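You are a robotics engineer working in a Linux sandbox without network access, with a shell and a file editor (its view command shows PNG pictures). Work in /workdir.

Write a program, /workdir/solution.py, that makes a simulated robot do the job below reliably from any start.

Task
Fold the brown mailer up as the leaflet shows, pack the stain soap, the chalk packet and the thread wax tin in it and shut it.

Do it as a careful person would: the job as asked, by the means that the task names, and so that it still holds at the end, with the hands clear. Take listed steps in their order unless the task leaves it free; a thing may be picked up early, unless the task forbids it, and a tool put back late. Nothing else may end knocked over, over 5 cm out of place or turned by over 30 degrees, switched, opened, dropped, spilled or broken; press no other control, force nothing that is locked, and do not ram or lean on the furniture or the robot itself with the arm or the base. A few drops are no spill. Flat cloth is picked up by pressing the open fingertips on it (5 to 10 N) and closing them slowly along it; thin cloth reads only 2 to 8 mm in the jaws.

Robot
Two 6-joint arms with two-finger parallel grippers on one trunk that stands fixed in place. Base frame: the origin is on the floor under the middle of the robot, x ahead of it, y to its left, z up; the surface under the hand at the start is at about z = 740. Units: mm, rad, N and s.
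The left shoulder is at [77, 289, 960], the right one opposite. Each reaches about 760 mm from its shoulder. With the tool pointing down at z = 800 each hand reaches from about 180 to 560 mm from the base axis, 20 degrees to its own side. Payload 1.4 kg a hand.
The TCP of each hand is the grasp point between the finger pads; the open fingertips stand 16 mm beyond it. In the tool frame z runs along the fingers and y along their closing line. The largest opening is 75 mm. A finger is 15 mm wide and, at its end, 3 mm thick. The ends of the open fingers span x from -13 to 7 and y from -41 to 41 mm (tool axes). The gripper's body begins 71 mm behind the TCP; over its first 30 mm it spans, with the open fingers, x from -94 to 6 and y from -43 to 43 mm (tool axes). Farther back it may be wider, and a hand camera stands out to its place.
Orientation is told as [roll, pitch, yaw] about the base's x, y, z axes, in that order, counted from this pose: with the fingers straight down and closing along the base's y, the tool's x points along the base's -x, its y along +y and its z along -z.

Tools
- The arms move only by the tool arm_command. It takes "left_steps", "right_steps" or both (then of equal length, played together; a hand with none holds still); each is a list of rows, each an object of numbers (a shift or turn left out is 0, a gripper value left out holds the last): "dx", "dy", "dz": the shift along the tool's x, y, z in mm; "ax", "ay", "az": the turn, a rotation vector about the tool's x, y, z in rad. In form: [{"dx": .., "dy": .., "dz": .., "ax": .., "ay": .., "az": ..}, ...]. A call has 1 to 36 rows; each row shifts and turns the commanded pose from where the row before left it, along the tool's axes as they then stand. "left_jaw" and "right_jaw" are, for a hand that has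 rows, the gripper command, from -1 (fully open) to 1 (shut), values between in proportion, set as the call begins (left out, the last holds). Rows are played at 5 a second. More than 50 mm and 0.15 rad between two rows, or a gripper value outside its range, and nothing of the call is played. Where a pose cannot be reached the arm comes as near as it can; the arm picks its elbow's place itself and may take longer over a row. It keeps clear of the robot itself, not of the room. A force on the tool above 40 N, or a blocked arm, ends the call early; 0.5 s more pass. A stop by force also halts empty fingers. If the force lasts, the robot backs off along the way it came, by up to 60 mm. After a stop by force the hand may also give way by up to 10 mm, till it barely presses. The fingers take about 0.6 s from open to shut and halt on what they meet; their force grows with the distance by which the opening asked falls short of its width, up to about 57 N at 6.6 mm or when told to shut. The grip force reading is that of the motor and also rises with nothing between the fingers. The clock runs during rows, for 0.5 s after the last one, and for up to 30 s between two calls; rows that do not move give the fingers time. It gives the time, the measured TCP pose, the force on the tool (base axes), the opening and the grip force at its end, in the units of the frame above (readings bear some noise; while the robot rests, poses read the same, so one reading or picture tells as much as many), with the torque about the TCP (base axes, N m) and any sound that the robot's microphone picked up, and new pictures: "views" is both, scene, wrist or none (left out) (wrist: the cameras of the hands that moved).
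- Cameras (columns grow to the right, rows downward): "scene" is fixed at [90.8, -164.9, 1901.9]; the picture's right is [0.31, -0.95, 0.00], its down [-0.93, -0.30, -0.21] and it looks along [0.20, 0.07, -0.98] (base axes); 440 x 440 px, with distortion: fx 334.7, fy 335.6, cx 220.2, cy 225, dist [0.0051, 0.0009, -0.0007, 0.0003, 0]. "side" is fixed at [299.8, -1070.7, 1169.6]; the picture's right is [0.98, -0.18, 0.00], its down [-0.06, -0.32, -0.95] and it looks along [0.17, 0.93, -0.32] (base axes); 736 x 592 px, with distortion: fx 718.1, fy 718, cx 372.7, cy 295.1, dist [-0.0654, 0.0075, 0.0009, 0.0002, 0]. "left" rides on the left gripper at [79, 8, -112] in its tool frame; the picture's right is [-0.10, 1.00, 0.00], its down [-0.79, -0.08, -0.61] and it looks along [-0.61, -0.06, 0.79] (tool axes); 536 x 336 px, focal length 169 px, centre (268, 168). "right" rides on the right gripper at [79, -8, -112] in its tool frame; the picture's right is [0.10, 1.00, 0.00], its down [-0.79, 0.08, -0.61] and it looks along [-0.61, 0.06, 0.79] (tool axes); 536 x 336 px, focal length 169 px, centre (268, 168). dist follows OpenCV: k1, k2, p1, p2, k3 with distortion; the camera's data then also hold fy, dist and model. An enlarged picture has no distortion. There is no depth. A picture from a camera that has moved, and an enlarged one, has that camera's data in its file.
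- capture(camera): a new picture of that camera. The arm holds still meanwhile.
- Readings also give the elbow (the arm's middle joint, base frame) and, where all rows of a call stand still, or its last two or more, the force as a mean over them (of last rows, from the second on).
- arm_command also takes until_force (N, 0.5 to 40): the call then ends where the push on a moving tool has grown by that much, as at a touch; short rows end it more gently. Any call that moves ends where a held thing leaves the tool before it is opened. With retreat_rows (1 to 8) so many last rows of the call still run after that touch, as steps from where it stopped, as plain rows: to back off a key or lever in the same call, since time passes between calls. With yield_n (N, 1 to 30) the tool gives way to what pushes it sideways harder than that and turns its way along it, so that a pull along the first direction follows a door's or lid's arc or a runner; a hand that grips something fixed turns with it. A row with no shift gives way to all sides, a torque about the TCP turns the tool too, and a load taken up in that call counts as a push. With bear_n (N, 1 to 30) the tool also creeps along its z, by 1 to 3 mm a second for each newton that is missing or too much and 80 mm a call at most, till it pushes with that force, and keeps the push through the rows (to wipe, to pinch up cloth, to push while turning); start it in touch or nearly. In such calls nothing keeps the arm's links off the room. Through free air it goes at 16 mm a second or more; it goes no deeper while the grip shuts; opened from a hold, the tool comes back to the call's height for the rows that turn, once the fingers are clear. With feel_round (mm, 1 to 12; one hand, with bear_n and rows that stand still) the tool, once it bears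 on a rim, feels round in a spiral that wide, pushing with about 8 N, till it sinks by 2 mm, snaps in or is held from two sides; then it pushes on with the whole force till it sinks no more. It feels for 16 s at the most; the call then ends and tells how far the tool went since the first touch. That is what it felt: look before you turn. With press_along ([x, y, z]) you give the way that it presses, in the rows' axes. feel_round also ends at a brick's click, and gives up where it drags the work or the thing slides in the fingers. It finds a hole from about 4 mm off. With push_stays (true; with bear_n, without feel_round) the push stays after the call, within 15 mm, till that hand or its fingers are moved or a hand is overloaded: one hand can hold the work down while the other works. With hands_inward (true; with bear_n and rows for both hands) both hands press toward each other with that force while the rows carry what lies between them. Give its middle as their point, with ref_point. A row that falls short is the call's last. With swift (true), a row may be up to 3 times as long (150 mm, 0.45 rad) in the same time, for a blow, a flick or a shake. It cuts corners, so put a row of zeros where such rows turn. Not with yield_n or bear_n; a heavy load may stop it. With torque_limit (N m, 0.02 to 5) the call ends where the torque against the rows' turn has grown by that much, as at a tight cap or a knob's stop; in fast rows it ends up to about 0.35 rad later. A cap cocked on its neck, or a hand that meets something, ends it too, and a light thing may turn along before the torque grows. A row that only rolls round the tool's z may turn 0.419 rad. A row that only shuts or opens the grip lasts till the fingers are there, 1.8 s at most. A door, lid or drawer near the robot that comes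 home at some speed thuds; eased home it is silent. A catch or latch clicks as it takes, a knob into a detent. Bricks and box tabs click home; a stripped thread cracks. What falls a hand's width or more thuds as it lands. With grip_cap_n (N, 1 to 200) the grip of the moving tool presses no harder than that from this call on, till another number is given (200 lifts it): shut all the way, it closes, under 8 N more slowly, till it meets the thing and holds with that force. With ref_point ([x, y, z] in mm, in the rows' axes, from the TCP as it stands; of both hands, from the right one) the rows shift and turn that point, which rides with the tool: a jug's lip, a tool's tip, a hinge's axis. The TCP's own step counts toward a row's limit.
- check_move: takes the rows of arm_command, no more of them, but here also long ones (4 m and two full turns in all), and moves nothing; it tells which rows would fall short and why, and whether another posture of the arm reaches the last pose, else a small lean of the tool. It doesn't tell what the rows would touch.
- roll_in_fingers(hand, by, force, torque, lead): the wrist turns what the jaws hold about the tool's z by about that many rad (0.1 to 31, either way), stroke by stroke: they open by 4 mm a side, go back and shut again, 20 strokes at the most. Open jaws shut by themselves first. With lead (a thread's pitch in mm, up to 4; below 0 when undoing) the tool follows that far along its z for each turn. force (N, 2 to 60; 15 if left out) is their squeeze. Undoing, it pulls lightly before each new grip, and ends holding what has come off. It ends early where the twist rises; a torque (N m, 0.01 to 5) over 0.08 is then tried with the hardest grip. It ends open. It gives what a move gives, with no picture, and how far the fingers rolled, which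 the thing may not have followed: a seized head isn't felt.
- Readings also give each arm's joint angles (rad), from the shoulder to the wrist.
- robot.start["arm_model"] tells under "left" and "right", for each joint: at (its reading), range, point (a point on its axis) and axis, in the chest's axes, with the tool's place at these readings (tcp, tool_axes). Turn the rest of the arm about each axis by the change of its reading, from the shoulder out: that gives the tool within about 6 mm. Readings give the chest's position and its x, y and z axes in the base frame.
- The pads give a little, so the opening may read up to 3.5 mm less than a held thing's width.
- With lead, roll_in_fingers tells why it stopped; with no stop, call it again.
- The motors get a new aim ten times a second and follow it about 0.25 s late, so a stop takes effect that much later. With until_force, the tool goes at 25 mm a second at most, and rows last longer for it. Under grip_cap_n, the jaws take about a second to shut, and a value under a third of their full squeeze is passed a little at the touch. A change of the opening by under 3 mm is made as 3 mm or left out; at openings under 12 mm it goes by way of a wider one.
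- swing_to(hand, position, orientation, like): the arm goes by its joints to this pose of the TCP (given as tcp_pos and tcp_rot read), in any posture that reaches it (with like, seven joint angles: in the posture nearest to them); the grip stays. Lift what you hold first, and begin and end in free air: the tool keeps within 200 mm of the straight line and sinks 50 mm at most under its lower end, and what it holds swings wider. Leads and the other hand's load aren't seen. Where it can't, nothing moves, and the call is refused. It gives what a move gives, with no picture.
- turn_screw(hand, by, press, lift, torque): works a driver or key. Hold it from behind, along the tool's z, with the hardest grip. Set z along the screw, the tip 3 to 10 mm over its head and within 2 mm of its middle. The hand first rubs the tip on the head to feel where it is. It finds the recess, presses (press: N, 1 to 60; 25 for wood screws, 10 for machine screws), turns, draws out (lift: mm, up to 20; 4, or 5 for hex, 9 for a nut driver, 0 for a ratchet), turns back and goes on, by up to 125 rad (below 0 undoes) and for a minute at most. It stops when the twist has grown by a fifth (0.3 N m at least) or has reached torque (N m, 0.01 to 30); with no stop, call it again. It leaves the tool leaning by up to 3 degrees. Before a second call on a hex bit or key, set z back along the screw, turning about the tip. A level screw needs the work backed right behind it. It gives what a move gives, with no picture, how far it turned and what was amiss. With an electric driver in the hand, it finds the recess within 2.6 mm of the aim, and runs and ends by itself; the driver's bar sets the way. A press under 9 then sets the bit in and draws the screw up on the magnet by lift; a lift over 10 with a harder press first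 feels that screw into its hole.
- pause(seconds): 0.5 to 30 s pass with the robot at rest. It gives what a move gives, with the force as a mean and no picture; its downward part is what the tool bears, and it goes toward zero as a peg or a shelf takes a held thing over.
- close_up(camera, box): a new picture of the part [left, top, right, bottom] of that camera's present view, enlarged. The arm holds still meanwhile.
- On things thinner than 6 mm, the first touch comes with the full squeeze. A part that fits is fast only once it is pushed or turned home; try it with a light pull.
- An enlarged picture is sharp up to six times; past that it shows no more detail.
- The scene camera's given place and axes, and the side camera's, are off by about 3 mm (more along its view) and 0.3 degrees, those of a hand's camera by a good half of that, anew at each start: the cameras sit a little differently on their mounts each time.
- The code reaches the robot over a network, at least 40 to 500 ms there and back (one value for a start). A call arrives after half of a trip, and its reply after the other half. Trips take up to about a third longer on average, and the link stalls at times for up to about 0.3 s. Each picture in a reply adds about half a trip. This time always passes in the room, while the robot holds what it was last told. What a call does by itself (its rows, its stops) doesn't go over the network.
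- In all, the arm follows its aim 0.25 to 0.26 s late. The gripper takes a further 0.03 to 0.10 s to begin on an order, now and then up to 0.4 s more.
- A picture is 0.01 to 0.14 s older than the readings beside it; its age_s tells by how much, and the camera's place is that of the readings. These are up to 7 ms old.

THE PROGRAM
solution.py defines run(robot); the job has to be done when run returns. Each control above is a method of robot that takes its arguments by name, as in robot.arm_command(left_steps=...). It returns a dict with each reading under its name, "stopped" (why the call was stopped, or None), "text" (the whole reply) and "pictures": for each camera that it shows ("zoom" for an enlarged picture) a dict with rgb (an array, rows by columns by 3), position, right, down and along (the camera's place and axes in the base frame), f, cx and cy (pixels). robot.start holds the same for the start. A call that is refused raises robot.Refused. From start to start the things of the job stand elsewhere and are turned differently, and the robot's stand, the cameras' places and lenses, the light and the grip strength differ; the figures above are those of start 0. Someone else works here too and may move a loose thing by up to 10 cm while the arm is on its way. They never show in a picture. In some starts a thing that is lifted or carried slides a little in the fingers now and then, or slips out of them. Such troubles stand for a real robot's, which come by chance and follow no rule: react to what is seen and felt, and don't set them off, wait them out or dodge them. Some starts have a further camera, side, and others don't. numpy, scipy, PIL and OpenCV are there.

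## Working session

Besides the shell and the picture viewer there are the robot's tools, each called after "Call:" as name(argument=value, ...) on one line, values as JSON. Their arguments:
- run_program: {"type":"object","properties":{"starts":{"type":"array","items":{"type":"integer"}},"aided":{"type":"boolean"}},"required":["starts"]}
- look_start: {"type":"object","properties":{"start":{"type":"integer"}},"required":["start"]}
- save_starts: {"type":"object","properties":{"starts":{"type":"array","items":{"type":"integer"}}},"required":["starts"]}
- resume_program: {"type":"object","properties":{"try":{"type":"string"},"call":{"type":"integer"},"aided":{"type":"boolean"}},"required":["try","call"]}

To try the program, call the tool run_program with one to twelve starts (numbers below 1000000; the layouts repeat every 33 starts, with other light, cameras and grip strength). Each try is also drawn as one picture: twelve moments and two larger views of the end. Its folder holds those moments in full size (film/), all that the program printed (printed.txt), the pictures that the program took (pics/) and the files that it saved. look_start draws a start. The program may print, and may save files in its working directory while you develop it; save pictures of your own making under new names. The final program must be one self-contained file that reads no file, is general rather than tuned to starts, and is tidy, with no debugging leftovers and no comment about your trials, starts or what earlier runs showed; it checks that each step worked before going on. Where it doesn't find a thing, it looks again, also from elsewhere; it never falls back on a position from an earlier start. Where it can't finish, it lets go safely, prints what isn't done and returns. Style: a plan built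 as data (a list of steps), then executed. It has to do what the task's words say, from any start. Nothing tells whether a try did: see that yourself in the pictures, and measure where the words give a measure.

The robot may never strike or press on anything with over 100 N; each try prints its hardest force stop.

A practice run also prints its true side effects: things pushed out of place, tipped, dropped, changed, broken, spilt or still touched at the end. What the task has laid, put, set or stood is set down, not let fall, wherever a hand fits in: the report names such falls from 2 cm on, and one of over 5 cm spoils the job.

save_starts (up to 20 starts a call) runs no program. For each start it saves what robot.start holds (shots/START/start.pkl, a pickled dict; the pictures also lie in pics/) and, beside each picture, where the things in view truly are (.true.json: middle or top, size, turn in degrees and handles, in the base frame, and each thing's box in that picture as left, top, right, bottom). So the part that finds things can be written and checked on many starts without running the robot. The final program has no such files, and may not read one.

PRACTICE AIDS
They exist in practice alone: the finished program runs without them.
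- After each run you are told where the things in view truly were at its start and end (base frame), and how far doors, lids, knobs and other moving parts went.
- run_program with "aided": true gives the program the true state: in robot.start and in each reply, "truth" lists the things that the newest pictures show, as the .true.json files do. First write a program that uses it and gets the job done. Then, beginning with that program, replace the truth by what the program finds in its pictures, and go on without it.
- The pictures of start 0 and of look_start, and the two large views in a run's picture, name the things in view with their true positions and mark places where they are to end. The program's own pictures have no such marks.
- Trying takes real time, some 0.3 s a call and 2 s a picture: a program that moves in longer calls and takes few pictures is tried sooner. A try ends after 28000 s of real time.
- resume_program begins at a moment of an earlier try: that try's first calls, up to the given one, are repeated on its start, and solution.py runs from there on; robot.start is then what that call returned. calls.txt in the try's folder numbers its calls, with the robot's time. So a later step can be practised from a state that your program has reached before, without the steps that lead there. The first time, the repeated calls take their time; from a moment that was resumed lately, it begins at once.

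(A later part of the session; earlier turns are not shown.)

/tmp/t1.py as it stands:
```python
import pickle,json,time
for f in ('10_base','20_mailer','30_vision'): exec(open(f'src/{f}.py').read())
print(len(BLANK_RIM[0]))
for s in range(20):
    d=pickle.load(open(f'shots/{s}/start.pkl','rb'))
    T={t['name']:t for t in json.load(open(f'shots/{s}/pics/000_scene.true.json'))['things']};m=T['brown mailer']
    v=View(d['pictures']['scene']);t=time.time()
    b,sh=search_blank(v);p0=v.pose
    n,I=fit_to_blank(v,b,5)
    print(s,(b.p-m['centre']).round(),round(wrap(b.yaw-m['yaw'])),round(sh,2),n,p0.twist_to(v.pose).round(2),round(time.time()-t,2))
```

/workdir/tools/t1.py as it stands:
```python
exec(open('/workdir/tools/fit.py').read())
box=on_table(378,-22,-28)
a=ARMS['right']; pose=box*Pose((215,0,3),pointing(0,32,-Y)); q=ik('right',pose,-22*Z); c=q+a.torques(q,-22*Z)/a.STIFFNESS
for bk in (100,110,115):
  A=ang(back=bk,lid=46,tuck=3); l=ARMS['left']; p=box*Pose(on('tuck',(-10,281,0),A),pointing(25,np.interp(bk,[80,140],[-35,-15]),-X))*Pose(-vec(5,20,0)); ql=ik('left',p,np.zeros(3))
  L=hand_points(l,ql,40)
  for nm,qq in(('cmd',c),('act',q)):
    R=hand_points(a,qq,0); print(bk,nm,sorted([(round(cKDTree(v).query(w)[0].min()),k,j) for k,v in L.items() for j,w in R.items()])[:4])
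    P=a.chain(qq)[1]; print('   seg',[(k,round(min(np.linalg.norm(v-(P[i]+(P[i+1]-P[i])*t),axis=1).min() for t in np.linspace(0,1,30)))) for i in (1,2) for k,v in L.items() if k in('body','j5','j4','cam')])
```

```bash
cd /workdir && cat src/40_arm.py src/50_job.py
```

```text
# ---------------------------------------------------------------- the arms

TIP = Pose((0, 0, 16))
DOWN = np.diag([-1.0, 1.0, -1.0])
JOINTS = [0, 1, 3, 4, 5, 6]
# a hand's camera, palm and wrist as balls, each with the upper front corner of the space round the robot's beam that it must not enter
BULK = [((79, 0, -128), 2, (190, 440, 885)), ((-44, 0, -105), 50, (190, 440, 950)), ((-44, 0, -212), 53, (190, 440, 885))]


class Arm:
    """One arm's kinematics, its calibration and what it was last told.

    Poses are those of the point between the fingertips.
    """

    PLAY = np.radians([0.23, 0.07, 0.03, 0.05, 0.09, 0.07])
    SAG = np.radians([0, 0.04, 0.05, 0.6, 1.05, 0])
    STIFFNESS = vec(80, 80, 80, 10, 10, 10)
    # joint zeros, base shift, base tilt, camera shift, camera turn, extra sag
    SPREAD = np.r_[0.02, 0.02, 0.02, 0.04, 0.04, 0.04, 12, 8, 5, 0.01, 0.025, [1.7] * 3, [0.004] * 3, 0.001, 0.005]

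    def __init__(self, name, start):
        self.name = name
        model = start["arm_model"][name]
        self.zero = np.array(model["at"])[JOINTS]
        self.low, self.high = np.array(model["range"])[JOINTS].T
        chest = Pose(start["chest position"], np.array(start["chest axes"]).T)
        self.points = chest(np.array(model["point"])[JOINTS])
        self.axes = np.array([unit(chest.r @ a) for a in np.array(model["axis"])[JOINTS]])
        u, _, v = np.linalg.svd(np.array(model["tool_axes"]).T)
        self.home = chest * Pose(model["tcp"], u @ v) * TIP
        self.errors = np.zeros(len(self.SPREAD))
        self.sightings = []
        self.read(start)
        self.mount = self.nominal(self.q).inverse() * View(start["pictures"][name]).pose
        self.stand()

    def stand(self):
        """Take the arm as it stands for what it is told."""
        self.aim, self.sent = self.q.copy(), self.q.copy()
        self.way, self.trim, self.push = np.zeros((3, 6))
        self.goal = self.pose()

    def read(self, reply):
        self.q = np.array(reply[self.name + "_joint angles"])[JOINTS]
        self.width = reply[self.name + "_grip_width"]
        self.force = np.array(reply[self.name + "_wrist_force"])

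    def chain(self, q):
        """The tip's pose, and the joints' points and axes."""
        p, r, points, axes = np.zeros(3), np.eye(3), [], []
        for point, axis, angle in zip(self.points, self.axes, q - self.zero):
            o, a = p + r @ point, r @ axis
            step = rot(a * angle)
            p, r = o + step @ (p - o), step @ r
            points.append(o)
            axes.append(a)
        return Pose(p, r) * self.home, np.array(points), np.array(axes)

    def nominal(self, q):
        return self.chain(q)[0]

    def weight(self, q):
        """The torque of the arm's own weight on each joint."""
        tip, points, axes = self.chain(q)
        masses = np.array([(points[1] + points[2]) / 2, (points[2] + points[3]) / 2, points[4], tip((-40, 0, -126))])
        carried = np.array([[0, 0, 0, 0], [1.2, 1, 0.7, 0.8], [0, 1, 0.7, 0.8], [0, 0, 0.7, 0.8],
                            [0, 0, 0, 0.8], [0, 0, 0, 0.8]])
        levers = carried @ masses - carried.sum(1)[:, None] * points
        return -0.00981 * (levers[:, 1] * axes[:, 0] - levers[:, 0] * axes[:, 1])

    def true(self, q, play=0, errors=None, weight=None):
        """Where the tip really is at these readings."""
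        e = self.errors if errors is None else errors
        weight = self.weight(q) if weight is None else weight
        sag = (self.SAG + vec(0, e[17], 0, e[18], 0, 0)) * weight
        tip = self.nominal(q + e[:6] + sag - self.PLAY * play)
        tilt = rot(vec(e[9], e[10], 0))
        return Pose(self.points[0] + e[6:9] + tilt @ (tip.p - self.points[0]), tilt @ tip.r)

    def play(self):
        return np.clip((self.sent - self.q) / vec(0.004, 0.01, 0.01, 0.01, 0.01, 0.01), -1, 1)

    def strain(self):
        """The torque that each joint surely puts on the world, beyond its friction."""
        lag, drag = self.sent - self.q, self.drag(self.q)
        return self.STIFFNESS * (lag - np.clip(lag, -drag, drag))

    def pose(self):
        return self.true(self.q, self.play(), weight=self.weight(self.q) - self.strain())

    def torques(self, q, push):
        return self.jacobian(q).T @ push / 1000

    def bearable(self, q, push):
        """As much of a push as leaves no joint so far behind its command that the arm counts as blocked."""
        return push / max(1, (np.abs(self.torques(q, push)) / self.STIFFNESS + self.drag(q)).max() / 0.155)

    def lens(self, errors=None):
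        e = self.errors if errors is None else errors
        return self.mount.nudged(e[11:17])

    def jacobian(self, q):
        tip, points, axes = self.chain(q)
        return np.vstack([np.cross(axes, tip.p - points).T, axes.T])

    def solve(self, pose, q, push=np.zeros(6), free=np.ones(6)):
        """The readings near q that bring the tip nearest to a pose by the free joints, and the pose that they give."""
        weights = np.repeat((1, 30), 3)
        for _ in range(25):
            tip = self.true(q, weight=self.weight(q) - self.torques(q, push))
            step = np.linalg.lstsq(weights[:, None] * self.jacobian(q) * free, weights * tip.twist_to(pose), rcond=None)[0]
            if np.abs(step).max() < 1e-4:
                break
            q = q + step * min(1, 0.4 / np.abs(step).max())
        return q, tip

    def reach(self, pose, q, push=np.zeros(6)):
        """As `solve`, within the joints' ranges; for their sake the hand may be turned a little off the pose."""
        low, high, free = np.maximum(self.low + 0.09, (-9, -9, 0.35, -9, -9, -9)), self.high - 0.09, np.ones(6)
        for _ in range(3):
            q, tip = self.solve(pose, q, push, free)
            inside = (low <= q + 1e-6) & (q - 1e-6 <= high)
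            if inside.all() and np.linalg.norm(tip.twist_to(pose) / np.repeat((3, 0.2), 3)) < 1:
                return q, tip
            q, free = np.clip(q, low, high), free * inside
        raise Failed(f"the {self.name} hand cannot reach {pose.p.round()}")

    def slack(self, pose):
        """How many degrees the joints stay off their limits at this pose, or how many mm the hand stays off the robot's beam."""
        q, tip = self.solve(pose, self.zero)
        if np.linalg.norm(tip.p - pose.p) > 0.5:
            return -1
        beam = min(np.linalg.norm(np.maximum(np.abs(self.nominal(q)(part)) - corner, 0)) - radius for part, radius, corner in BULK)
        return min(beam, np.degrees(min((q - self.low).min(), (self.high - q).min(), q[2] - 0.25)))

    def drag(self, q):
        """By how much each joint trails its command for friction."""
        return np.radians([0.25, np.clip(0.175 * self.weight(q)[1] - 0.3, 0.5, 2), 0.9, 0.8, 0.85, 0.85])

    def command(self):
        """The joint command that brings the arm to rest at its aim."""
        spring = self.torques(self.aim, self.push) / self.STIFFNESS
        return np.clip(self.aim + self.drag(self.aim) * self.way + self.trim + spring, self.low + 0.04, self.high - 0.04)

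    def learn(self, lens, information):
        """Refit the calibration with one more measured pose of the hand's camera."""
        spread = 0.3 * np.linalg.inv(information) + np.diag(np.repeat((0.5, 0.0015), 3) ** 2)
        self.sightings.append((self.q, self.play(), self.weight(self.q), lens,
                               np.linalg.cholesky(np.linalg.inv(spread)).T))

        def misses(scaled):
            e = scaled * self.SPREAD
            return np.concatenate([scaled] + [w @ (self.true(q, play, e, weight) * self.lens(e)).twist_to(seen)
                                              for q, play, weight, seen, w in self.sightings])

        fit = least_squares(misses, self.errors / self.SPREAD, loss="soft_l1", f_scale=2, max_nfev=12)
        self.errors = fit.x * self.SPREAD
        self.goal = self.true(self.aim)


def between(start, waypoints, step, angle):
    """Poses from start through the waypoints, at most step mm and angle rad apart."""
    poses = []
    for goal in waypoints:
        twist = start.twist_to(goal)
        n = max(1, int(np.ceil(max(np.linalg.norm(twist[:3]) / step, np.linalg.norm(twist[3:]) / angle) - 1e-6)))
        poses += [start.nudged(twist * (i + 1) / n) for i in range(n)]
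        start = goal
    return poses


class Waypoint(namedtuple("Waypoint", "pose wrench")):
    """A pose of the fingertips, and the force and torque (N mm) that they are to put on the world there."""

    def __new__(cls, pose, force=(0, 0, 0), torque=(0, 0, 0)):
        return super().__new__(cls, pose, np.r_[force, torque].astype(float))

    def shifted(self, by):
        return Waypoint(self.pose.shifted(by))


class Body:
    """Moves the two arms and takes pictures."""

    def __init__(self, robot):
        self.robot = robot
        self.arms = {h: Arm(h, robot.start) for h in HANDS}
        self.lenses = {camera: View(robot.start["pictures"][camera]) for camera in CAMERAS}
        self.overhead = self.lenses["scene"].pose
        self.clicks = 0

    def call(self, control, **arguments):
        reply = getattr(self.robot, control)(**arguments)
        self.clicks += str(reply.get("heard")).count("click")
        return reply

    def play(self, commands, jaws=None, rest=0, **options):
        """Send joint commands, one list for each hand that moves, as rows."""
        n = max(len(c) for c in commands.values()) + rest
        commands = {h: c + c[-1:] * (n - len(c)) for h, c in commands.items()}
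        tracks = {h: [self.arms[h].nominal(q) * TIP.inverse() for q in [self.arms[h].sent] + c] for h, c in commands.items()}
        rows, sources, passed = {h: [] for h in commands}, [], {h: [self.arms[h].sent] for h in commands}
        for i in range(n):
            parts = max(len(between(t[i], [t[i + 1]], 48, 0.145)) for t in tracks.values())
            sources += [i] * parts
            for h, t in tracks.items():
                poses = [t[i].nudged(t[i].twist_to(t[i + 1]) * k / parts) for k in range(parts + 1)]
                passed[h] += list(np.linspace(passed[h][-1], commands[h][i], parts + 1)[1:])
                for a, b in zip(poses, poses[1:]):
                    step = a.inverse() * b
                    rows[h].append(dict(zip(("dx", "dy", "dz", "ax", "ay", "az"),
                                            np.r_[step.p, rotvec(step.r)].tolist())))
        grips = {h + "_jaw": float(np.clip(1 - opening / 37.5, -1, 1)) for h, opening in (jaws or {}).items()}
        for i in range(0, len(sources), 36):
            reply = self.call("arm_command", **{h + "_steps": r[i:i + 36] for h, r in rows.items()}, **grips, **options)
            for arm in self.arms.values():
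                arm.read(reply)
            let_go = re.search(r"row (\d+).*held thing left", reply["stopped"] or "")
            short = re.search(r"(left|right) hand out of reach.*?row (\d+).*?short by ([1-9][\d.]*)", reply["text"])
            if let_go:
                told, done = {h: [arm.sent] for h, arm in self.arms.items()}, sources[min(i + int(let_go[1]), len(sources)) - 1]
                for arm in self.arms.values():
                    arm.sent = arm.q.copy()
                return self.play({**told, **{h: c[done:] for h, c in commands.items()}}, jaws, 1, **options)
            if reply["stopped"]:
                for arm in self.arms.values():
                    arm.stand()
                raise Failed(f"an arm was {reply['stopped'].split(';')[0]}")
            if short:
                row = i + int(short[2])
                for h in commands:
                    length = np.linalg.norm([rows[h][row - 1][axis] for axis in ("dx", "dy", "dz")])
                    missing = min(1, float(short[3]) / (length + 0.1)) * (h == short[1])
                    self.arms[h].stand()
                    self.arms[h].sent = passed[h][row] + missing * (passed[h][row - 1] - passed[h][row])
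                raise Failed(f"the {short[1]} hand has come to the end of its reach")
        for h, c in commands.items():
            self.arms[h].sent = c[-1]

    def drive(self, plans, **options):
        """Play each hand's list of (joint angles, pose, wrench)."""
        commands = {h: [] for h in plans}
        for h, plan in plans.items():
            arm = self.arms[h]
            for q, arm.goal, arm.push in plan:
                arm.way = np.clip(arm.way + (q - arm.aim) / 0.004, -1, 1)
                arm.trim = arm.trim * np.exp(-np.abs(q - arm.aim).max() / 0.9)
                arm.aim = q
                commands[h].append(arm.command())
        self.play(commands, **options)

    def travel(self, ways, **options):
        """Take each hand by its joints through poses in free air."""
        plans = {}
        for h, waypoints in ways.items():
            arm, plans[h] = self.arms[h], []
            q = arm.aim
            for goal, _ in waypoints:
                end, goal = arm.reach(goal, arm.zero)
                n = int(np.abs(end - q).max() / 0.1) + 1
                plans[h] += [(q + (end - q) * t, goal, np.zeros(6)) for t in np.arange(1, n + 1) / n]
                q = end
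        self.drive(plans, **options)

    def move(self, ways, step=25, **options):
        """Take each hand straight from waypoint to waypoint."""
        plans = {}
        for h, waypoints in ways.items():
            arm, plans[h] = self.arms[h], []
            q, pose, push = arm.aim, arm.goal, arm.push
            for goal, force in waypoints:
                twist = pose.twist_to(goal)
                n = int(np.ceil(max(np.linalg.norm(twist[:3]) / step, np.linalg.norm(twist[3:]) / 0.1,
                                    np.linalg.norm((force - push)[:3]) / 3, 1e-3)))
                for t in np.arange(1, n + 1) / n:
                    wrench = arm.bearable(q, push + (force - push) * t)
                    q, tip = arm.reach(pose.nudged(twist * t), q, wrench)
                    plans[h].append((q, tip, wrench))
                pose, push = goal, force
        self.drive(plans, **options)

    def follow(self, hand, waypoints, step=10, gain=0.7, most=3, **options):
        """Take a hand through its waypoints, making up at each for what it missed, with at most so many newtons."""
        arm = self.arms[hand]
        for waypoint in waypoints:
            self.move({hand: [waypoint]}, step, **options)
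            lag = np.linalg.solve(arm.jacobian(arm.q), arm.pose().twist_to(arm.goal))
            limit = most * vec(0.5, 0.5, 0.4, 0.25, 0.2, 0.06) / arm.STIFFNESS + arm.drag(arm.aim)
            arm.trim = np.clip(arm.trim + gain * lag, -limit, limit)

    def anchor(self, hand):
        """Tell a hand in free air its pose outright. Rows only add to a command, which a stop or an unreached row alters."""
        arm = self.arms[hand]
        tcp = arm.nominal(arm.sent) * TIP.inverse()
        arm.read(self.call("swing_to", hand=hand, position=tcp.p.tolist(), like=np.insert(arm.sent, 2, 0).tolist(),
< truncated lines 299-357 >
...h(out)))


def along(value, table):
    """Interpolates the row of a table whose first column has this value."""
    table = np.array(table, float)
    return [np.interp(value, table[:, 0], column) for column in table.T[1:]]


# ---------------------------------------------------------------- where the mailer goes

MIDDLE = vec(0, 55, 0)


def _press_spots():
    polygons = [np.array(p[3], np.float32) for p in PANELS.values()]
    return np.array([(x, y, CARD) for x in range(-225, 226, 15) for y in range(-112, 300, 15)
                     if max(cv2.pointPolygonTest(g, (x, y), True) for g in polygons) > 8
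                     and np.linalg.norm(BLANK_RIM[0] - (x, y, CARD), axis=1).min() > 28])


PRESS_SPOTS = _press_spots()


def slide_path(start, goal, turning):
    """Poses of the blank while it turns about its middle and that middle goes straight."""
    a, b = start(MIDDLE), goal(MIDDLE)
    n = int(max(abs(turning) / 4, np.linalg.norm(b - a) / 10)) + 1
    return [on_table(*(a + (b - a) * t)[:2], start.yaw + turning * t) * Pose(-MIDDLE) for t in np.arange(n + 1) / n]


def crowding(table, poses):
    """A cost that grows as the flat blank comes near other things."""
    rims = np.array([pose(BLANK_RIM[0][::4]) for pose in poses])
    return (np.maximum(0, 40 - table.room(rims).min(1)) ** 2).sum()


def raising_place(table):
    """Where the front and back walls are raised: askew, so that each hand reaches one, and clear of the robot's beam."""
    return min((on_table(415, y, -30) for y in range(-20, 81, 10)), key=lambda place: place.p[1] + crowding(table, [place]))


def working_place(table):
    """Where the mailer stands for the rest of the job: square in front of the robot."""
    return on_table(np.interp(table.low[0], (150, 200, 310, 350), (375, 395, 395, 425)), 0, -90)


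def plan_slide(table, start, goal):
    """The blank's best path from start to goal, straight or by way of a place with room to turn."""
    short = wrap(goal.yaw - start.yaw)
    paths = []
    for turning in [short] + [short - 360 * np.sign(short)] * int(abs(short) > 100):
        paths.append(slide_path(start, goal, turning))
        for x, y, share in product(range(0, 81, 40), range(-40, 121, 40), (0, 0.5)):
            via = on_table(max(350, table.low[0] + 110) + x, y, start.yaw + share * turning) * Pose(-MIDDLE)
            paths.append(slide_path(start, via, share * turning) + slide_path(via, goal, (1 - share) * turning)[1:])
    return min(paths, key=lambda path: crowding(table, path) + 30 * len(path))


# ---------------------------------------------------------------- the job

def sight_pose(hand, x, y, z, yaw, lean, towards):
    """A pose given for the left hand; the right hand's is the mirror image."""
    s = -side(hand)
    return Pose((x, s * y, z), facing(s * yaw, lean, s * towards))


WATCH = (280, 250, 1040, -45, 35, -45)
ASIDE = (180, 520, 970, 30, 5, 30)


class Work:
    """What is known of the scene, and the moves that all steps share. Points are in the mailer's frame."""

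    def __init__(self, robot):
        self.body = Body(robot)
        self.arms = self.body.arms
        self.box, self.table = None, None
        self.shape = dict.fromkeys(PANELS, 0)
        self.places, self.laden, self.latched = {}, set(), set()

    def park(self, sight=WATCH, hands=HANDS):
        poses = {h: sight_pose(h, *sight) for h in hands}
        ways = {h: [Waypoint(pose)] for h, pose in poses.items() if np.linalg.norm(self.arms[h].goal.p - pose.p) > 15}
        if ways:
            self.body.travel(ways, jaws=dict.fromkeys(ways, 75))
            for hand in hands:
                self.body.anchor(hand)

    def around(self, margin, flat=()):
        """Points that enclose the mailer, also if some of its creases should be flat."""
        points = [corners(name, pose, 0) for shape in (self.shape, {**self.shape, **dict.fromkeys(flat, 0)})
                  for name, pose in panel_poses(self.box, shape).items()]
        return (np.concatenate(points)[:, None] + cuboid((-margin, -margin, 0), (margin, margin, 0))).reshape(-1, 3)

    def look(self, *creases):
        """Find the mailer and measure these creases, and those of its walls and lid that may have given way."""
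        watched = [name for name in (("lid",) if self.latched else ("floor", "front", "back", "lid")) if self.shape[name]]
        watched += [name for name in PANELS if "ear" in name and PANELS[name][0] in watched]
        locked = [f"{hand} {name}" for hand in self.latched for name in ("top", "inner", "front ear", "back ear")]
        for hand in self.latched:
            self.shape.update(dict.fromkeys((*locked, f"{hand} outer", "front", "back"), 90), floor=0)
        loose = [name for name in PANELS if name in (*creases, *watched) and name not in locked]
        expected = self.box
        for sight, margin in ((WATCH, 45), (WATCH, 100), (ASIDE, 200)):
            self.park(sight)
            self.views = [self.body.view("scene", self.around(margin, creases))]
            found, share = search_mailer(self.views[0], self.box, self.shape, 44, margin + 90)
            if share > 0.5:
                moved, self.box = np.linalg.norm(found.p - self.box.p), found
                if moved < margin:
                    break
        else:
            raise Failed("the mailer is not to be seen")
        self.box = fit_mailer(self.views[0], self.box, self.shape, loose)
        if loose:
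            self.park()
            self.views += [self.body.view(hand, self.around(25, creases)) for hand in HANDS]
            guesses = [self.box, expected] if apart(self.box, expected) > 3 else [self.box]
            self.box, self.shape = fit_shape(self.views, guesses, self.shape, loose)

    def tip(self, point, r, finger=(0, 0, 0), force=(0, 0, 0)):
        """The waypoint that puts a point of the fingers at a point with a force."""
        pose, force = self.box * Pose(point, r) * Pose(-np.asarray(finger)), self.box.r @ force
        return Waypoint(pose, force, np.cross(pose.r @ finger, force))

    def panel(self, name, angles={}):
        return panel_poses(Pose(), {**self.shape, **angles})[name]

    def against(self, name, spot, angles, r, finger=(0, 0, 0), across=0, inward=0):
        """The waypoint that pushes a spot of a panel's outer face, across the panel and towards its crease."""
        pose = self.panel(name, angles)
        point = pose(spot)
        point[2] = max(point[2], 0)
        return self.tip(point, r, finger, pose.r @ (across * Z + inward * np.cross(PANELS[name][2], Z)))

    def where(self, hand, finger=(0, 0, 0)):
        return self.box.inverse()(self.arms[hand].pose()(finger))

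    def hold(self, hand, point, r, force=20):
        """Press a flat panel on the table with shut fingertips, partly along them to spare the wrist."""
        point = vec(*point, CARD)
        self.body.travel({hand: [self.tip(point - 90 * r[:, 2] + 30 * Z, r)]}, jaws={hand: 0})
        self.body.move({hand: [self.tip(point + 20 * Z, r), self.tip(point + 4 * Z, r),
                               self.tip(point, r, force=force * unit(r[:, 2] * (0.4, 0.4, 0) - Z))]}, step=15)

    def pinch(self, hand, panel, **options):
        self.body.grip(hand, 0, **options)
        if not 0.8 < self.arms[hand].width < 6:
            raise Failed(f"the {panel} is not between the fingers")

    def on_front(self, hand, angle, force=0, back=0):
        """The waypoint at which the fingers stand astride the front wall and press it on the table."""
        r = leaning(hand, -24, 90 - angle, 0)
        return self.tip(self.panel("front", {"front": angle})((58 * side(hand), -104, 1.5)) - back * r[:, 2], r, force=-force * Z)

    def pinch_front(self, hand, force):
        """Take the front wall between the fingers, set it upright and press the mailer on the table by it."""
        gate = self.on_front(hand, 87).shifted(self.box.r @ (120 * side(hand), -15, 110))
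        self.body.travel({hand: [gate, self.on_front(hand, 87, back=70)]}, jaws={hand: 44})
        self.body.follow(hand, [self.on_front(hand, 87, back=back) for back in (40, 15, 0)])
        self.pinch(hand, "front wall")
        self.body.move({hand: [self.on_front(hand, 87, force)]})
        self.shape["front"] = 87

    def withdraw(self, hand, by=90, opening=None):
        """Take the load off, open the fingers if told to, and draw back along them."""
        rest = Waypoint(self.arms[hand].goal)
        if opening:
            self.body.move({hand: [rest]}, step=5)
            self.body.grip(hand, opening, grip_cap_n=200)
        self.body.move({hand: [rest, rest.shifted(12 * Z), rest.shifted(12 * Z - by * rest.pose.r[:, 2])]}, rest=2)

    def let_go(self):
        """After a trouble: set down what is carried, take the load off both hands, free the fingers and draw them back."""
        for hand in sorted(HANDS, key=lambda h: np.linalg.norm(self.arms[h].push[:3])):
            arm = self.arms[hand]
            if arm.goal.p[2] < TABLE + 200:
                try:
                    if hand in self.laden:
                        self.laden.discard(hand)
                        self.body.move({hand: [Waypoint(Pose((*arm.goal.p[:2], TABLE + GRASP_HEIGHT), arm.goal.r), -3 * Z)]}, 6, rest=2)
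                        arm.goal = arm.pose()
                    self.withdraw(hand, 70, min(75, arm.width + 25) if 0.8 < arm.width else None)
                except (Failed, self.body.robot.Refused) as trouble:
                    print(f"The {hand} hand does not draw back freely: {trouble}.")

    def catch(self, hand, edge, inward, r, finger):
        """Set a fingertip on the table outside a flat panel's edge and slide it in; whether it met the edge."""
        edge = vec(*edge, 0)
        for gap in (5, 8, 11):
            start = edge - gap * inward
            self.body.move({hand: [self.tip(start + 25 * Z, r, finger), self.tip(start + 8 * Z, r, finger)]}, step=15)
            self.body.move({hand: [self.tip(start, r, finger), self.tip(start, r, finger, -4 * Z)]}, step=3)
            landed = self.where(hand, finger)
            goal = landed + inward * ((edge - landed) @ inward)
            self.body.move({hand: [self.tip(landed, r, finger, 1.5 * inward - 4 * Z),
                                   self.tip(goal, r, finger, 3 * inward - 4 * Z),
                                   self.tip(goal, r, finger, 5 * inward - 4 * Z)]}, step=2, rest=1)
            caught = self.where(hand, finger)
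            if (edge - landed) @ inward > -1 and (caught - edge) @ inward < 6 and caught[2] - landed[2] < 2:
                return True
            self.body.move({hand: [self.tip(caught - 12 * inward + 3 * Z, r, finger)]})
        return False


# ---- getting ready

SIGHTS = [(330, 200, 900, 0, 10, -30), (360, 120, 830, -70, 10, -60), (300, 90, 850, -120, 25, -90),
          (400, 60, 820, 20, 35, 0), (380, 0, 830, -40, 35, -100), (280, 60, 820, 40, 5, 0),
          (380, 180, 810, -20, 25, -120)]
CLOSE_SIGHTS = [(400, 150, 800, -10, 45, -85), (400, 20, 810, 80, 25, -40), (440, 90, 830, -90, 30, -30),
                (360, 60, 800, -25, 45, -35), WATCH]


def survey(work):
    """Find the blank and the table, and correct the overhead camera's pose by the blank."""
    work.park(ASIDE)
    whole = work.body.view("scene")
    rough, share = search_mailer(whole, on_table(450, 0, 0), work.shape, 180, 300)
    if share < 0.5:
        raise Failed("the blank is not in the picture")
    view = work.body.view("scene", rough(cuboid((-270, -150, 0), (270, 330, 0))))
    given = view.pose = work.body.lenses["scene"].pose
    fit_to_blank(view, rough, 12)
    seen = given * view.pose.inverse() * rough
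    middle = seen(MIDDLE)
    middle = given.p + (middle - given.p) * (TABLE - given.p[2]) / (middle[2] - given.p[2])
    work.box = on_table(*middle[:2], seen.yaw) * Pose(-MIDDLE)
    view.pose = given
    fit_to_blank(view, work.box, 5, (4, 0.005))
    whole.pose = work.body.overhead = view.pose
    work.table = Table(whole, work.box)
    found = {item: find_item(whole, item, work.table.low, work.table.high) for item in ITEMS}
    work.places = {item: pose for item, pose in found.items() if pose}


def calibrate(work, hand, sights):
    """Learn where a hand truly is from its camera's pictures of the flat blank."""
    arm, before = work.arms[hand], work.box
    known, errors = list(arm.sightings), arm.errors
    for pose in [sight_pose(hand, *sight) for sight in sights]:
        if arm.slack(pose) < 5:
            continue
        work.body.travel({hand: [Waypoint(pose)]}, rest=2)
        view = work.body.view(hand)
        agree, information = fit_to_blank(view, work.box, 25 if len(arm.sightings) < 3 else 12)
        if agree > 50:
            arm.learn(view.pose, information)
    work.look()
    if apart(work.box, before) > 5:
        arm.sightings, arm.errors = known, errors
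        raise Failed("the blank moved while it served as the reference")
    if len(arm.sightings) < 3:
        raise Failed(f"the {hand} hand's camera does not see the blank")


def slide_stroke(work, path):
    """Press on the flat blank with both hands and take it as far along a path as they reach."""
    tracks = np.array([pose(PRESS_SPOTS) for pose in path])
    room = {}
    for h in HANDS:
        out = np.linalg.norm(from_shoulder(h, tracks), axis=-1)
        room[h] = np.minimum.reduce([590 - out, out - 250, tracks[..., 0] - max(work.table.low[0] + 25, 300),
                                     150 - np.linalg.norm(tracks - tracks[0], axis=-1)])
    spans = np.linalg.norm(PRESS_SPOTS[:, None] - PRESS_SPOTS, axis=-1) - 200
    across = tracks[:, :, None, 1] - tracks[:, None, :, 1] - 180
    margin = np.minimum(np.minimum(room["left"][:, :, None], room["right"][:, None]), np.minimum(spans, across))
    margin = np.minimum.accumulate(margin)
    last = int((margin.max((1, 2)) >= 0).sum()) - 1
    if last < 1:
        raise Failed("the blank is out of reach")
    ways = {h: tracks[:last + 1, i] for h, i in zip(HANDS, np.unravel_index(margin[last].argmax(), spans.shape))}

    def at(hand, point, height=0, force=(0, 0, 0)):
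        return Waypoint(natural(hand, point).shifted(height * Z), force)

    work.body.travel({h: [at(h, w[0], 60)] for h, w in ways.items()}, jaws=dict.fromkeys(HANDS, 0))
    work.body.move({h: [at(h, w[0], 10), at(h, w[0], 0, -10 * Z)] for h, w in ways.items()}, step=12)
    work.body.move({h: [at(h, p, 0, 5 * unit(d) - 10 * Z) for p, d in zip(w, np.gradient(w, axis=0))]
                    for h, w in ways.items()}, step=40)
    work.body.move({h: [at(h, w[-1], 0, -8 * Z), at(h, w[-1], 5), at(h, w[-1], 60)] for h, w in ways.items()})
    work.box = path[last]


def slide_blank(work):
    goal = raising_place(work.table)
    for _ in range(12):
        if close_to(work.box, goal, 12, 3.5):
            return
        slide_stroke(work, plan_slide(work.table, work.box, goal))
        work.look()
    raise Failed("the blank does not slide into place")
```

```bash
cd /workdir && sed -n 292,320p src/40_arm.py; sed -n 1,35p src/50_job.py; cat src/80_plan.py src/90_run.py; cat lg.sh sm.sh
```

```text
            arm.trim = np.clip(arm.trim + gain * lag, -limit, limit)

    def anchor(self, hand):
        """Tell a hand in free air its pose outright. Rows only add to a command, which a stop or an unreached row alters."""
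        arm = self.arms[hand]
        tcp = arm.nominal(arm.sent) * TIP.inverse()
        arm.read(self.call("swing_to", hand=hand, position=tcp.p.tolist(), like=np.insert(arm.sent, 2, 0).tolist(),
                           orientation=np.array(roll_pitch_yaw(tcp.r @ DOWN)).tolist()))

    def grip(self, hand, opening, rest=3, **options):
        self.play({hand: [self.arms[hand].sent]}, {hand: opening}, rest, **options)

    def camera(self, name):
        return self.overhead if name == "scene" else self.arms[name].pose() * self.arms[name].lens()

    def view(self, camera, points=None):
        """A new picture: the whole of it, or an enlarged part that holds these points."""
        if points is None:
            reply, name = self.call("capture", camera=camera), camera
        else:
            whole = self.lenses[camera]
            uv, size = whole.project(points, self.camera(camera)), vec(*whole.rgb.shape[1::-1])
            low, high = np.clip(uv.min(0), 0, size), np.clip(uv.max(0), 0, size)
            half = np.maximum((high - low) / 2, size / 12)
            middle = np.clip((low + high) / 2, half, size - half)
            box = np.r_[middle - half, middle + half].astype(int).tolist()
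            reply, name = self.call("close_up", camera=camera, box=box), "zoom"
        return View(reply["pictures"][name], self.camera(camera))


# ---------------------------------------------------------------- ways to hold the hands

def facing(yaw, lean=0, towards=0):
    """A tool orientation: fingers down and turned by yaw, then leant so that the tips lead towards an azimuth."""
    return turn(turn(Z, towards) @ -Y, lean) @ turn(Z, yaw) @ DOWN


def pointing(lean_x, lean_y, camera):
    """A tool orientation whose tips lead by these angles along x and y, with the hand's camera towards a direction."""
    z = unit((np.tan(np.radians(lean_x)), np.tan(np.radians(lean_y)), -1))
    y = unit(np.cross(z, camera))
    return np.c_[np.cross(y, z), y, z]


def side(hand):
    """The sign of the mailer's x on a hand's side, once the mailer faces the robot."""
    return 1 if hand == "right" else -1


def other(hand):
    return HANDS[hand == "left"]


def leaning(hand, outward, backward, camera=-90):
    """`pointing` as the right hand would, with the camera towards an azimuth; the left hand's is the mirror image."""
    return pointing(side(hand) * outward, backward, turn(Z, camera) @ X * (side(hand), 1, 1))


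def from_shoulder(hand, points):
    return np.asarray(points)[..., :2] - (60, -300 * side(hand))


def natural(hand, point):


# ---------------------------------------------------------------- the plan
# `angles` are the ranges in which creases must be seen after a step; `ready` sees to the mailer's place before it.

Step = namedtuple("Step", "name action arguments angles ready", defaults=((), {}, None))
FLAT, RAISED, UPRIGHT, BENT, SQUARE = (-5, 8), (42, 102), (68, 102), (70, 115), (85, 103)
EARS = {h: {f"{h} back ear": EAR_IN, f"{h} front ear": EAR_IN} for h in HANDS}
ROLLED = {h: {f"{h} outer": SQUARE, f"{h} top": BENT, f"{h} inner": BENT, **EARS[h]} for h in HANDS}

PLAN = [
    Step("find the blank", survey),
    *[Step(f"calibrate the {h} arm", calibrate, (h, SIGHTS)) for h in HANDS],
    Step("clear the table round the blank", clear_table),
    Step("slide the blank within reach", slide_blank),
    *[Step(f"refine the {h} arm's calibration", calibrate, (h, CLOSE_SIGHTS), {}, place_askew) for h in HANDS],
    Step("crease the back wall", crease_back, (), {"floor": RAISED, "back": RAISED, "front": (-5, 70)}, place_askew),
    Step("crease the front wall", crease_front, (), {"floor": FLAT, "front": RAISED}),
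    Step("fold the front wall up", fold_front, (), {"front": UPRIGHT}, place_askew),
    Step("fold the back wall up", fold_back, (), {"back": UPRIGHT, "lid": (-30, 45)}, place_askew),
    *[Step(f"fold the {h} ears in", fold_ears, (h,), EARS[h], place_square) for h in ("right", "left")],
    *[Step(f"roll the {h} side wall in", roll_side, (h,), ROLLED[h], place_square) for h in ("right", "left")],
    *[Step(f"pack the {item.name}", pack, (item,), {}, place_square) for item in ITEMS],
    *[Step(f"fold the {h} wing", fold_wing, (h,), {f"{h} wing": SQUARE}, place_square) for h in ("right", "left")],
    Step("fold the tuck and shut the lid", shut_lid, ("right",), {"lid": SQUARE, "tuck": BENT}, place_square),
]


def amiss(work, step):
    """Look at the mailer; what is not as the step asks."""
    work.look(*step.angles)
    faults = [f"the {name} stands at {work.shape[name]:.0f} degrees" for name, (low, high) in step.angles.items()
              if not low <= work.shape[name] <= high]
    return faults + [f"the {h} tabs are not home" for h in HANDS if f"{h} inner" in step.angles and h not in work.latched]


def attempt(work, step):
    """Carry out one step and check it, beginning it anew after a trouble. Returns whether it was done."""
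    for again in range(6):
        try:
            if again and work.table and not amiss(work, step) and step.angles:
                return True
            if step.ready:
                step.ready(work)
            step.action(work, *step.arguments)
            if step.angles and (faults := amiss(work, step)):
                raise Failed(" and ".join(faults))
            return True
        except (Failed, work.body.robot.Refused) as trouble:
            print(f"Trouble at '{step.name}': {trouble}.")
            work.let_go()
    return False


def run(robot):
    work = Work(robot)
    for index, step in enumerate(PLAN):
        if not attempt(work, step):
            print("Not done:", "; ".join(step.name for step in PLAN[index:]))
            return
    print("The mailer is folded, packed and shut.")
#!/bin/bash
# lg.sh [run]: the newest log, shortened
cd /workdir; R=${1:-$(ls -dt runs/*/ | head -1)}; echo $R; sed -E -e 's/\| box/|/' -e 's/tilt 0 //' -e 's/ felt.*w / w /' -e 's/the commanded pose is now the measured one//' -e 's/ [LR][fb]e=(89|9[01])( |\([0-9]*\) )/ /g;s/ [LR][fb]e=(89|9[01]) / /g' -e 's/ [LR](outer|top|inner)=(8[6-9]|9[0-4])(\([0-9]*\))?//g' -e "${TIPS:-/^ *[0-9]* [a-z_]*:[0-9]* [lr] tip /d}" -e '/stopped in row [0-9]* \(.* hand\): the held thing left the tool; .\]/{/heard/!d}' ${NOITEM:+-e 's/ soap\(.*//'} $R/log.txt | cut -c1-${W:-190} | tail -${N:-100}
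#!/bin/bash
# sm.sh PREFIX : troubles and last state of each try of a run
cd /workdir; for R in runs/${1:-$(ls -t runs | head -1 | cut -c1-3)}_*/; do echo "== $R $(grep -c . $R/log.txt) lines; $(tail -1 $R/printed.txt | cut -c1-60)"; N=999 ./lg.sh $R | grep -E "TROUBLE|GAVE|Error|END|force" | sed -e 's/<run_path>.Failed: //' | cut -c1-170; NOITEM=1 N=400 ./lg.sh $R | grep -E "^\[" | tail -1; done
```

```bash
cd /workdir && cat src/60_items.py; cat build.py; cat exp/t1.py
```

```text
# ---- handling the things

GRASP_HEIGHT = 7


def spot_item(work, item):
    """Where a thing lies; if that is not known, look for it with all cameras, and with the hands moved about."""
    for sight, camera in product((WATCH, ASIDE, (330, 330, 980, 0, 15, 0), (300, 130, 1000, -30, 15, -30)), CAMERAS):
        if not work.places.get(item):
            work.park(sight)
            work.places[item] = find_item(work.body.view(camera), item, work.table.low, work.table.high)
    if not work.places[item]:
        raise Failed(f"the {item.name} is not to be seen")
    return work.places[item]


def glance(work, hand, item, near, hidden=0):
    """Look for a thing near a pose through a hand's camera; so many mm of it may be hidden."""
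    work.places[item] = find_item(work.body.view(hand), item, near.p[:2] - 160, near.p[:2] + 160, 16 + hidden)
    return work.places[item]


def neighbours(work, item):
    return [(i, pose) for i, pose in work.places.items() if pose and i != item]


def hand_for(pose):
    return "left" if pose.p[1] > 0 else "right"


def hover(grasp):
    return Waypoint(grasp.shifted(45 * Z - 55 * grasp.r[:, 2]))


def plan_grasp(work, item, pose, packing):
    """The grasp across a thing's width: at its packing lean, or at any lean and a little askew. None if there is none."""
    if packing and pose.p[0] < 270:
        return None
    hand = hand_for(pose)
    arm, outward = work.arms[hand], azimuth(from_shoulder(hand, pose.p))
    if item.length == item.width:
        choices = [(abs(off) / 3, outward + off, 0) for off in (0, 30, -30, 60, -60)]
    else:
        quarters = (0, 90, 180, 270) if item.length < 60 else (0, 180)
        choices = [(abs(wrap(pose.yaw + quarter - outward)) / 10 + abs(skew), pose.yaw + quarter + skew, skew)
                   for quarter, skew in product(quarters, (0,) if packing else (0, 10, -10, 18, -18))]
    leans = [item.lean] if packing else [item.lean, -15, 0, 10, 20, 30, 41]
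    for _, yaw, _, lean in sorted((cost + abs(lean - item.lean) / 8, yaw, skew, lean)
                                  for (cost, yaw, skew), lean in product(choices, leans)):
        grasp = Pose(pose.p + GRASP_HEIGHT * Z, facing(yaw, lean, yaw))
        fingers = grasp([(x, y, 0) for x in (-12, 6) for y in (-44, 44)])
        if all(gap_to(i, p, fingers).min() > 3 for i, p in neighbours(work, item)) \
                and min(arm.slack(grasp), arm.slack(hover(grasp).pose)) > 8:
            return grasp
    return None


def pick(work, item, packing):
    """Take a thing after a last look through the hand's camera.

    Returns the hand and its pose in the thing's frame, or None if the thing does not lie as it was thought to.
    """
    hand, planned = hand_for(work.places[item]), plan_grasp(work, item, work.places[item], packing)
    work.park(hands=[other(hand)])
    work.body.travel({hand: [hover(planned)]}, jaws={hand: 75}, rest=1)
    pose = glance(work, hand, item, planned)
    grasp = pose and plan_grasp(work, item, pose, packing)
    if not grasp or np.linalg.norm(planned.twist_to(grasp) / np.repeat((25, 0.6), 3)) > 1:
        return None
    work.places[item] = None
    work.body.follow(hand, [Waypoint(grasp.shifted(up * Z - back * grasp.r[:, 2]))
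                            for up, back in ((35, 20), (28, 5), (18, 0), (8, 0), (0, 0))])
    work.body.grip(hand, 0, rest=6, grip_cap_n=25)
    work.laden.add(hand)
    check_held(work, hand, item)
    return hand, Pose(GRASP_HEIGHT * Z, turn(Z, 90 - azimuth(grasp.r[:, 1])) @ grasp.r)


def check_held(work, hand, item):
    if not item.width - 6 < work.arms[hand].width < item.width + 20:
        work.laden.discard(hand)
        raise Failed(f"the {item.name} is not between the fingers")


def carry(work, hand, item, waypoints, step=25):
    """Take a held thing from waypoint to waypoint, giving the robot's beam a berth."""
    arm = work.arms[hand]
    for waypoint in waypoints:
        way = [next((p for p in (pose.shifted(x * X) for x in range(0, 91, 10)) if arm.slack(p) > 6), pose)
               for pose in between(arm.goal, [waypoint.pose], 50, 0.2)[:-1]]
        work.body.move({hand: [*map(Waypoint, way), waypoint]}, step)
        check_held(work, hand, item)


def drag(work, item, swept):
    """With the fingertips on its top, draw a thing that is too far off or too near for a grasp to where it can be taken."""
    pose = work.places[item]
    hand = hand_for(pose)
    out = from_shoulder(hand, pose.p)
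    pull, r = X, facing(0, -14, 0)
    if np.linalg.norm(out) > 400:
        pull = -vec(*unit(out), 0)
        r = turn(np.cross(Z, pull), np.clip((np.linalg.norm(out) - 408) / 5, 20, 58)) @ facing(azimuth(out) - 90 * side(hand))
    start, way = pose.p + item.height * Z + 8 * pull, pose.p + np.outer(range(0, 121, 20), pull)
    for neighbour in [i for i, p in neighbours(work, item) if gap_to(i, p, way).min() < 55]:
        set_aside(work, neighbour, np.r_[swept, way + 25 * np.cross(pull, Z), way - 25 * np.cross(pull, Z)])
    work.body.travel({hand: [Waypoint(Pose(start + 30 * Z - 60 * r[:, 2], r))]}, jaws={hand: 0})
    work.body.follow(hand, [Waypoint(Pose(start + h * Z - b * r[:, 2], r)) for h, b in ((20, 20), (12, 5), (6, 0))])
    work.body.move({hand: [Waypoint(Pose(start, r), -5 * Z), Waypoint(Pose(start + 120 * pull, r), 3 * pull - 5 * Z)]}, 8)
    work.withdraw(hand, 60)
    work.places[item] = None


def swept_points(work):
    """Points of the table that the mailer will pass over or stand on."""
    first, second = raising_place(work.table), working_place(work.table)
    poses = plan_slide(work.table, work.box, first)[::2] + slide_path(first, second, second.yaw - first.yaw)[::2]
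    fingers = [first([(40, -160, 0), (-10, 350, 0)]), second([(-300, -10, 0), (300, -10, 0)])]
    return np.concatenate(fingers + [pose(np.r_[BLANK_RIM[0][::5], PRESS_SPOTS[::4]]) for pose in poses + [first, second]])


def waiting_place(work, item, hand, grip, swept):
    """A free place for a thing, where the hand that holds it can put it down and later take it for packing."""
    spots = np.array([(x, -side(hand) * y, TABLE) for x, y in product(range(290, 620, 15), range(290, 560, 15))])
    gaps = [np.linalg.norm(spots[:, None] - swept, axis=-1).min(1) - 75, work.table.room(spots) - 130,
            work.table.inset(spots) - 50, spots[:, 0] - work.table.low[0] - 85]
    gaps += [np.linalg.norm(spots - pose.p, axis=1) - 105 for _, pose in neighbours(work, item)]
    merit = np.minimum(np.min(gaps, 0), 15) - np.abs(np.linalg.norm(from_shoulder(hand, spots), axis=1) - 350) / 30 \
        - np.linalg.norm(spots - work.arms[hand].goal.p, axis=1) / 60
    for spot, askew in product(spots[np.argsort(-merit)[:60]], (0, 35, 60)):
        pose = on_table(*spot[:2], azimuth(from_shoulder(hand, spot)) + askew * side(hand))
        if work.arms[hand].slack((pose * grip).shifted((-15, 0, 28))) > 10 and plan_grasp(work, item, pose.shifted(-15 * X), True):
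            return pose
    raise Failed(f"there is no free place for the {item.name}")


def set_aside(work, item, swept):
    """See to it that a thing lies clear of the swept points, where it can be taken for packing."""
    gap = 35
    for _ in range(7):
        pose = spot_item(work, item)
        if gap_to(item, pose, swept).min() > gap and plan_grasp(work, item, pose, True):
            return
        if plan_grasp(work, item, pose, False) is None:
            drag(work, item, swept)
        elif taken := pick(work, item, False):
            hand, grip = taken
            place = waiting_place(work, item, hand, grip, swept)
            down, held = Waypoint(place * grip), work.arms[hand].goal
            carry(work, hand, item, [Waypoint(held.shifted(24 * Z - 8 * held.r[:, 2])), down.shifted(28 * Z)])
            carry(work, hand, item, [down.shifted(6 * Z), Waypoint(down.pose, -3 * Z)], 6)
            work.withdraw(hand, 70, 75)
            work.laden.clear()
            glance(work, hand, item, place)
            gap = 10
    raise Failed(f"the {item.name} does not get to a free place")


def clear_table(work):
    places = {item: spot_item(work, item) for item in ITEMS}
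    swept = swept_points(work)
    for item in sorted(ITEMS, key=lambda i: np.linalg.norm(from_shoulder(hand_for(places[i]), places[i].p))):
        set_aside(work, item, swept)
    work.look()


def packed(work, item):
    return (np.abs(work.box.inverse()(spot_item(work, item).p)[:2]) < (85, 50)).all()


def pack(work, item):
    """Set a thing on the mailer's floor; next to a side wall it goes down on its inner edge first."""
    if packed(work, item):
        return
    for _ in range(4):
        set_aside(work, item, work.box(cuboid((-100, -60, 0), (100, 60, 0))))
        if taken := pick(work, item, True):
            break
    else:
        raise Failed(f"the {item.name} is not where a hand can take it")
    hand, grip = taken
    s, held = side(hand), work.arms[hand].goal
    flat = Pose((*item.spot, CARD), turn(Z, 90))
    down = Waypoint(work.box * hinge(flat.p + np.sign(item.roll) * item.width / 2 * X, Y, item.roll) * flat * grip)
    beside = Waypoint(work.box * Pose((215 * s, -45, 95), flat.r) * grip)
    above = Waypoint(work.box * Pose((item.spot[0], min(item.spot[1], -15), 95), flat.r) * grip)
    carry(work, hand, item, [Waypoint(held.shifted(24 * Z)), beside, above, down.shifted(80 * Z)])
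    work.body.follow(hand, [down.shifted(h * Z) for h in (65, 50, 36, 26, 14, 5)])
    check_held(work, hand, item)
    work.body.move({hand: [Waypoint(down.pose, -3 * Z)]}, 3, rest=1)
    work.body.move({hand: [down]})
    work.body.grip(hand, work.arms[hand].width + 11, grip_cap_n=200)
    work.laden.clear()
    work.body.move({hand: [down.shifted(25 * Z), down.shifted(90 * Z)]}, 15)
    work.body.grip(hand, 75)
    glance(work, hand, item, down.pose, 22)
    work.body.move({hand: [above, beside]}, 15)
    work.look()
    if not packed(work, item):
        raise Failed(f"the {item.name} is not in the mailer")
#!/usr/bin/env python3
"""build.py EXPERIMENT [CHECKPOINT.pkl ...]: assemble a development solution.py; build.py final: the program itself"""
import sys,glob,base64,zlib,pickle,os
src=''.join(open(f).read() for f in sorted(glob.glob('src/[1-9]*.py')))
states=[]
for path in sys.argv[2:]:
    if '/' not in path: run,step=path.split(':'); path=f'runs/{run}/ck_{step}.pkl'
    raw=open(path,'rb').read(); n=pickle.loads(raw)[0]
    t=[float(l.split()[1]) for l in open(os.path.dirname(path)+'/calls.txt') if l.split()[0]==str(n)][0]
    states.append((t,base64.b64encode(zlib.compress(raw)).decode()))
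    print('try',path.split('/')[-2],'call',n,'time',t)
out=src if sys.argv[1]=='final' else src+open('exp/dev.py').read()+f'\nSTATES={states!r}\nSOURCE={src!r}\n'+open(f'exp/{sys.argv[1]}.py').read()
compile(out,'solution.py','exec'); open('solution.py','w').write(out)
def experiment(work,nxt):
    global TRACE,STOP
    STOP=True
    TRACE=lambda f,l,n: 4 if f in ('hold_side','fold_tuck','shut_lid') else 0
    steps(work,nxt,nxt)
```

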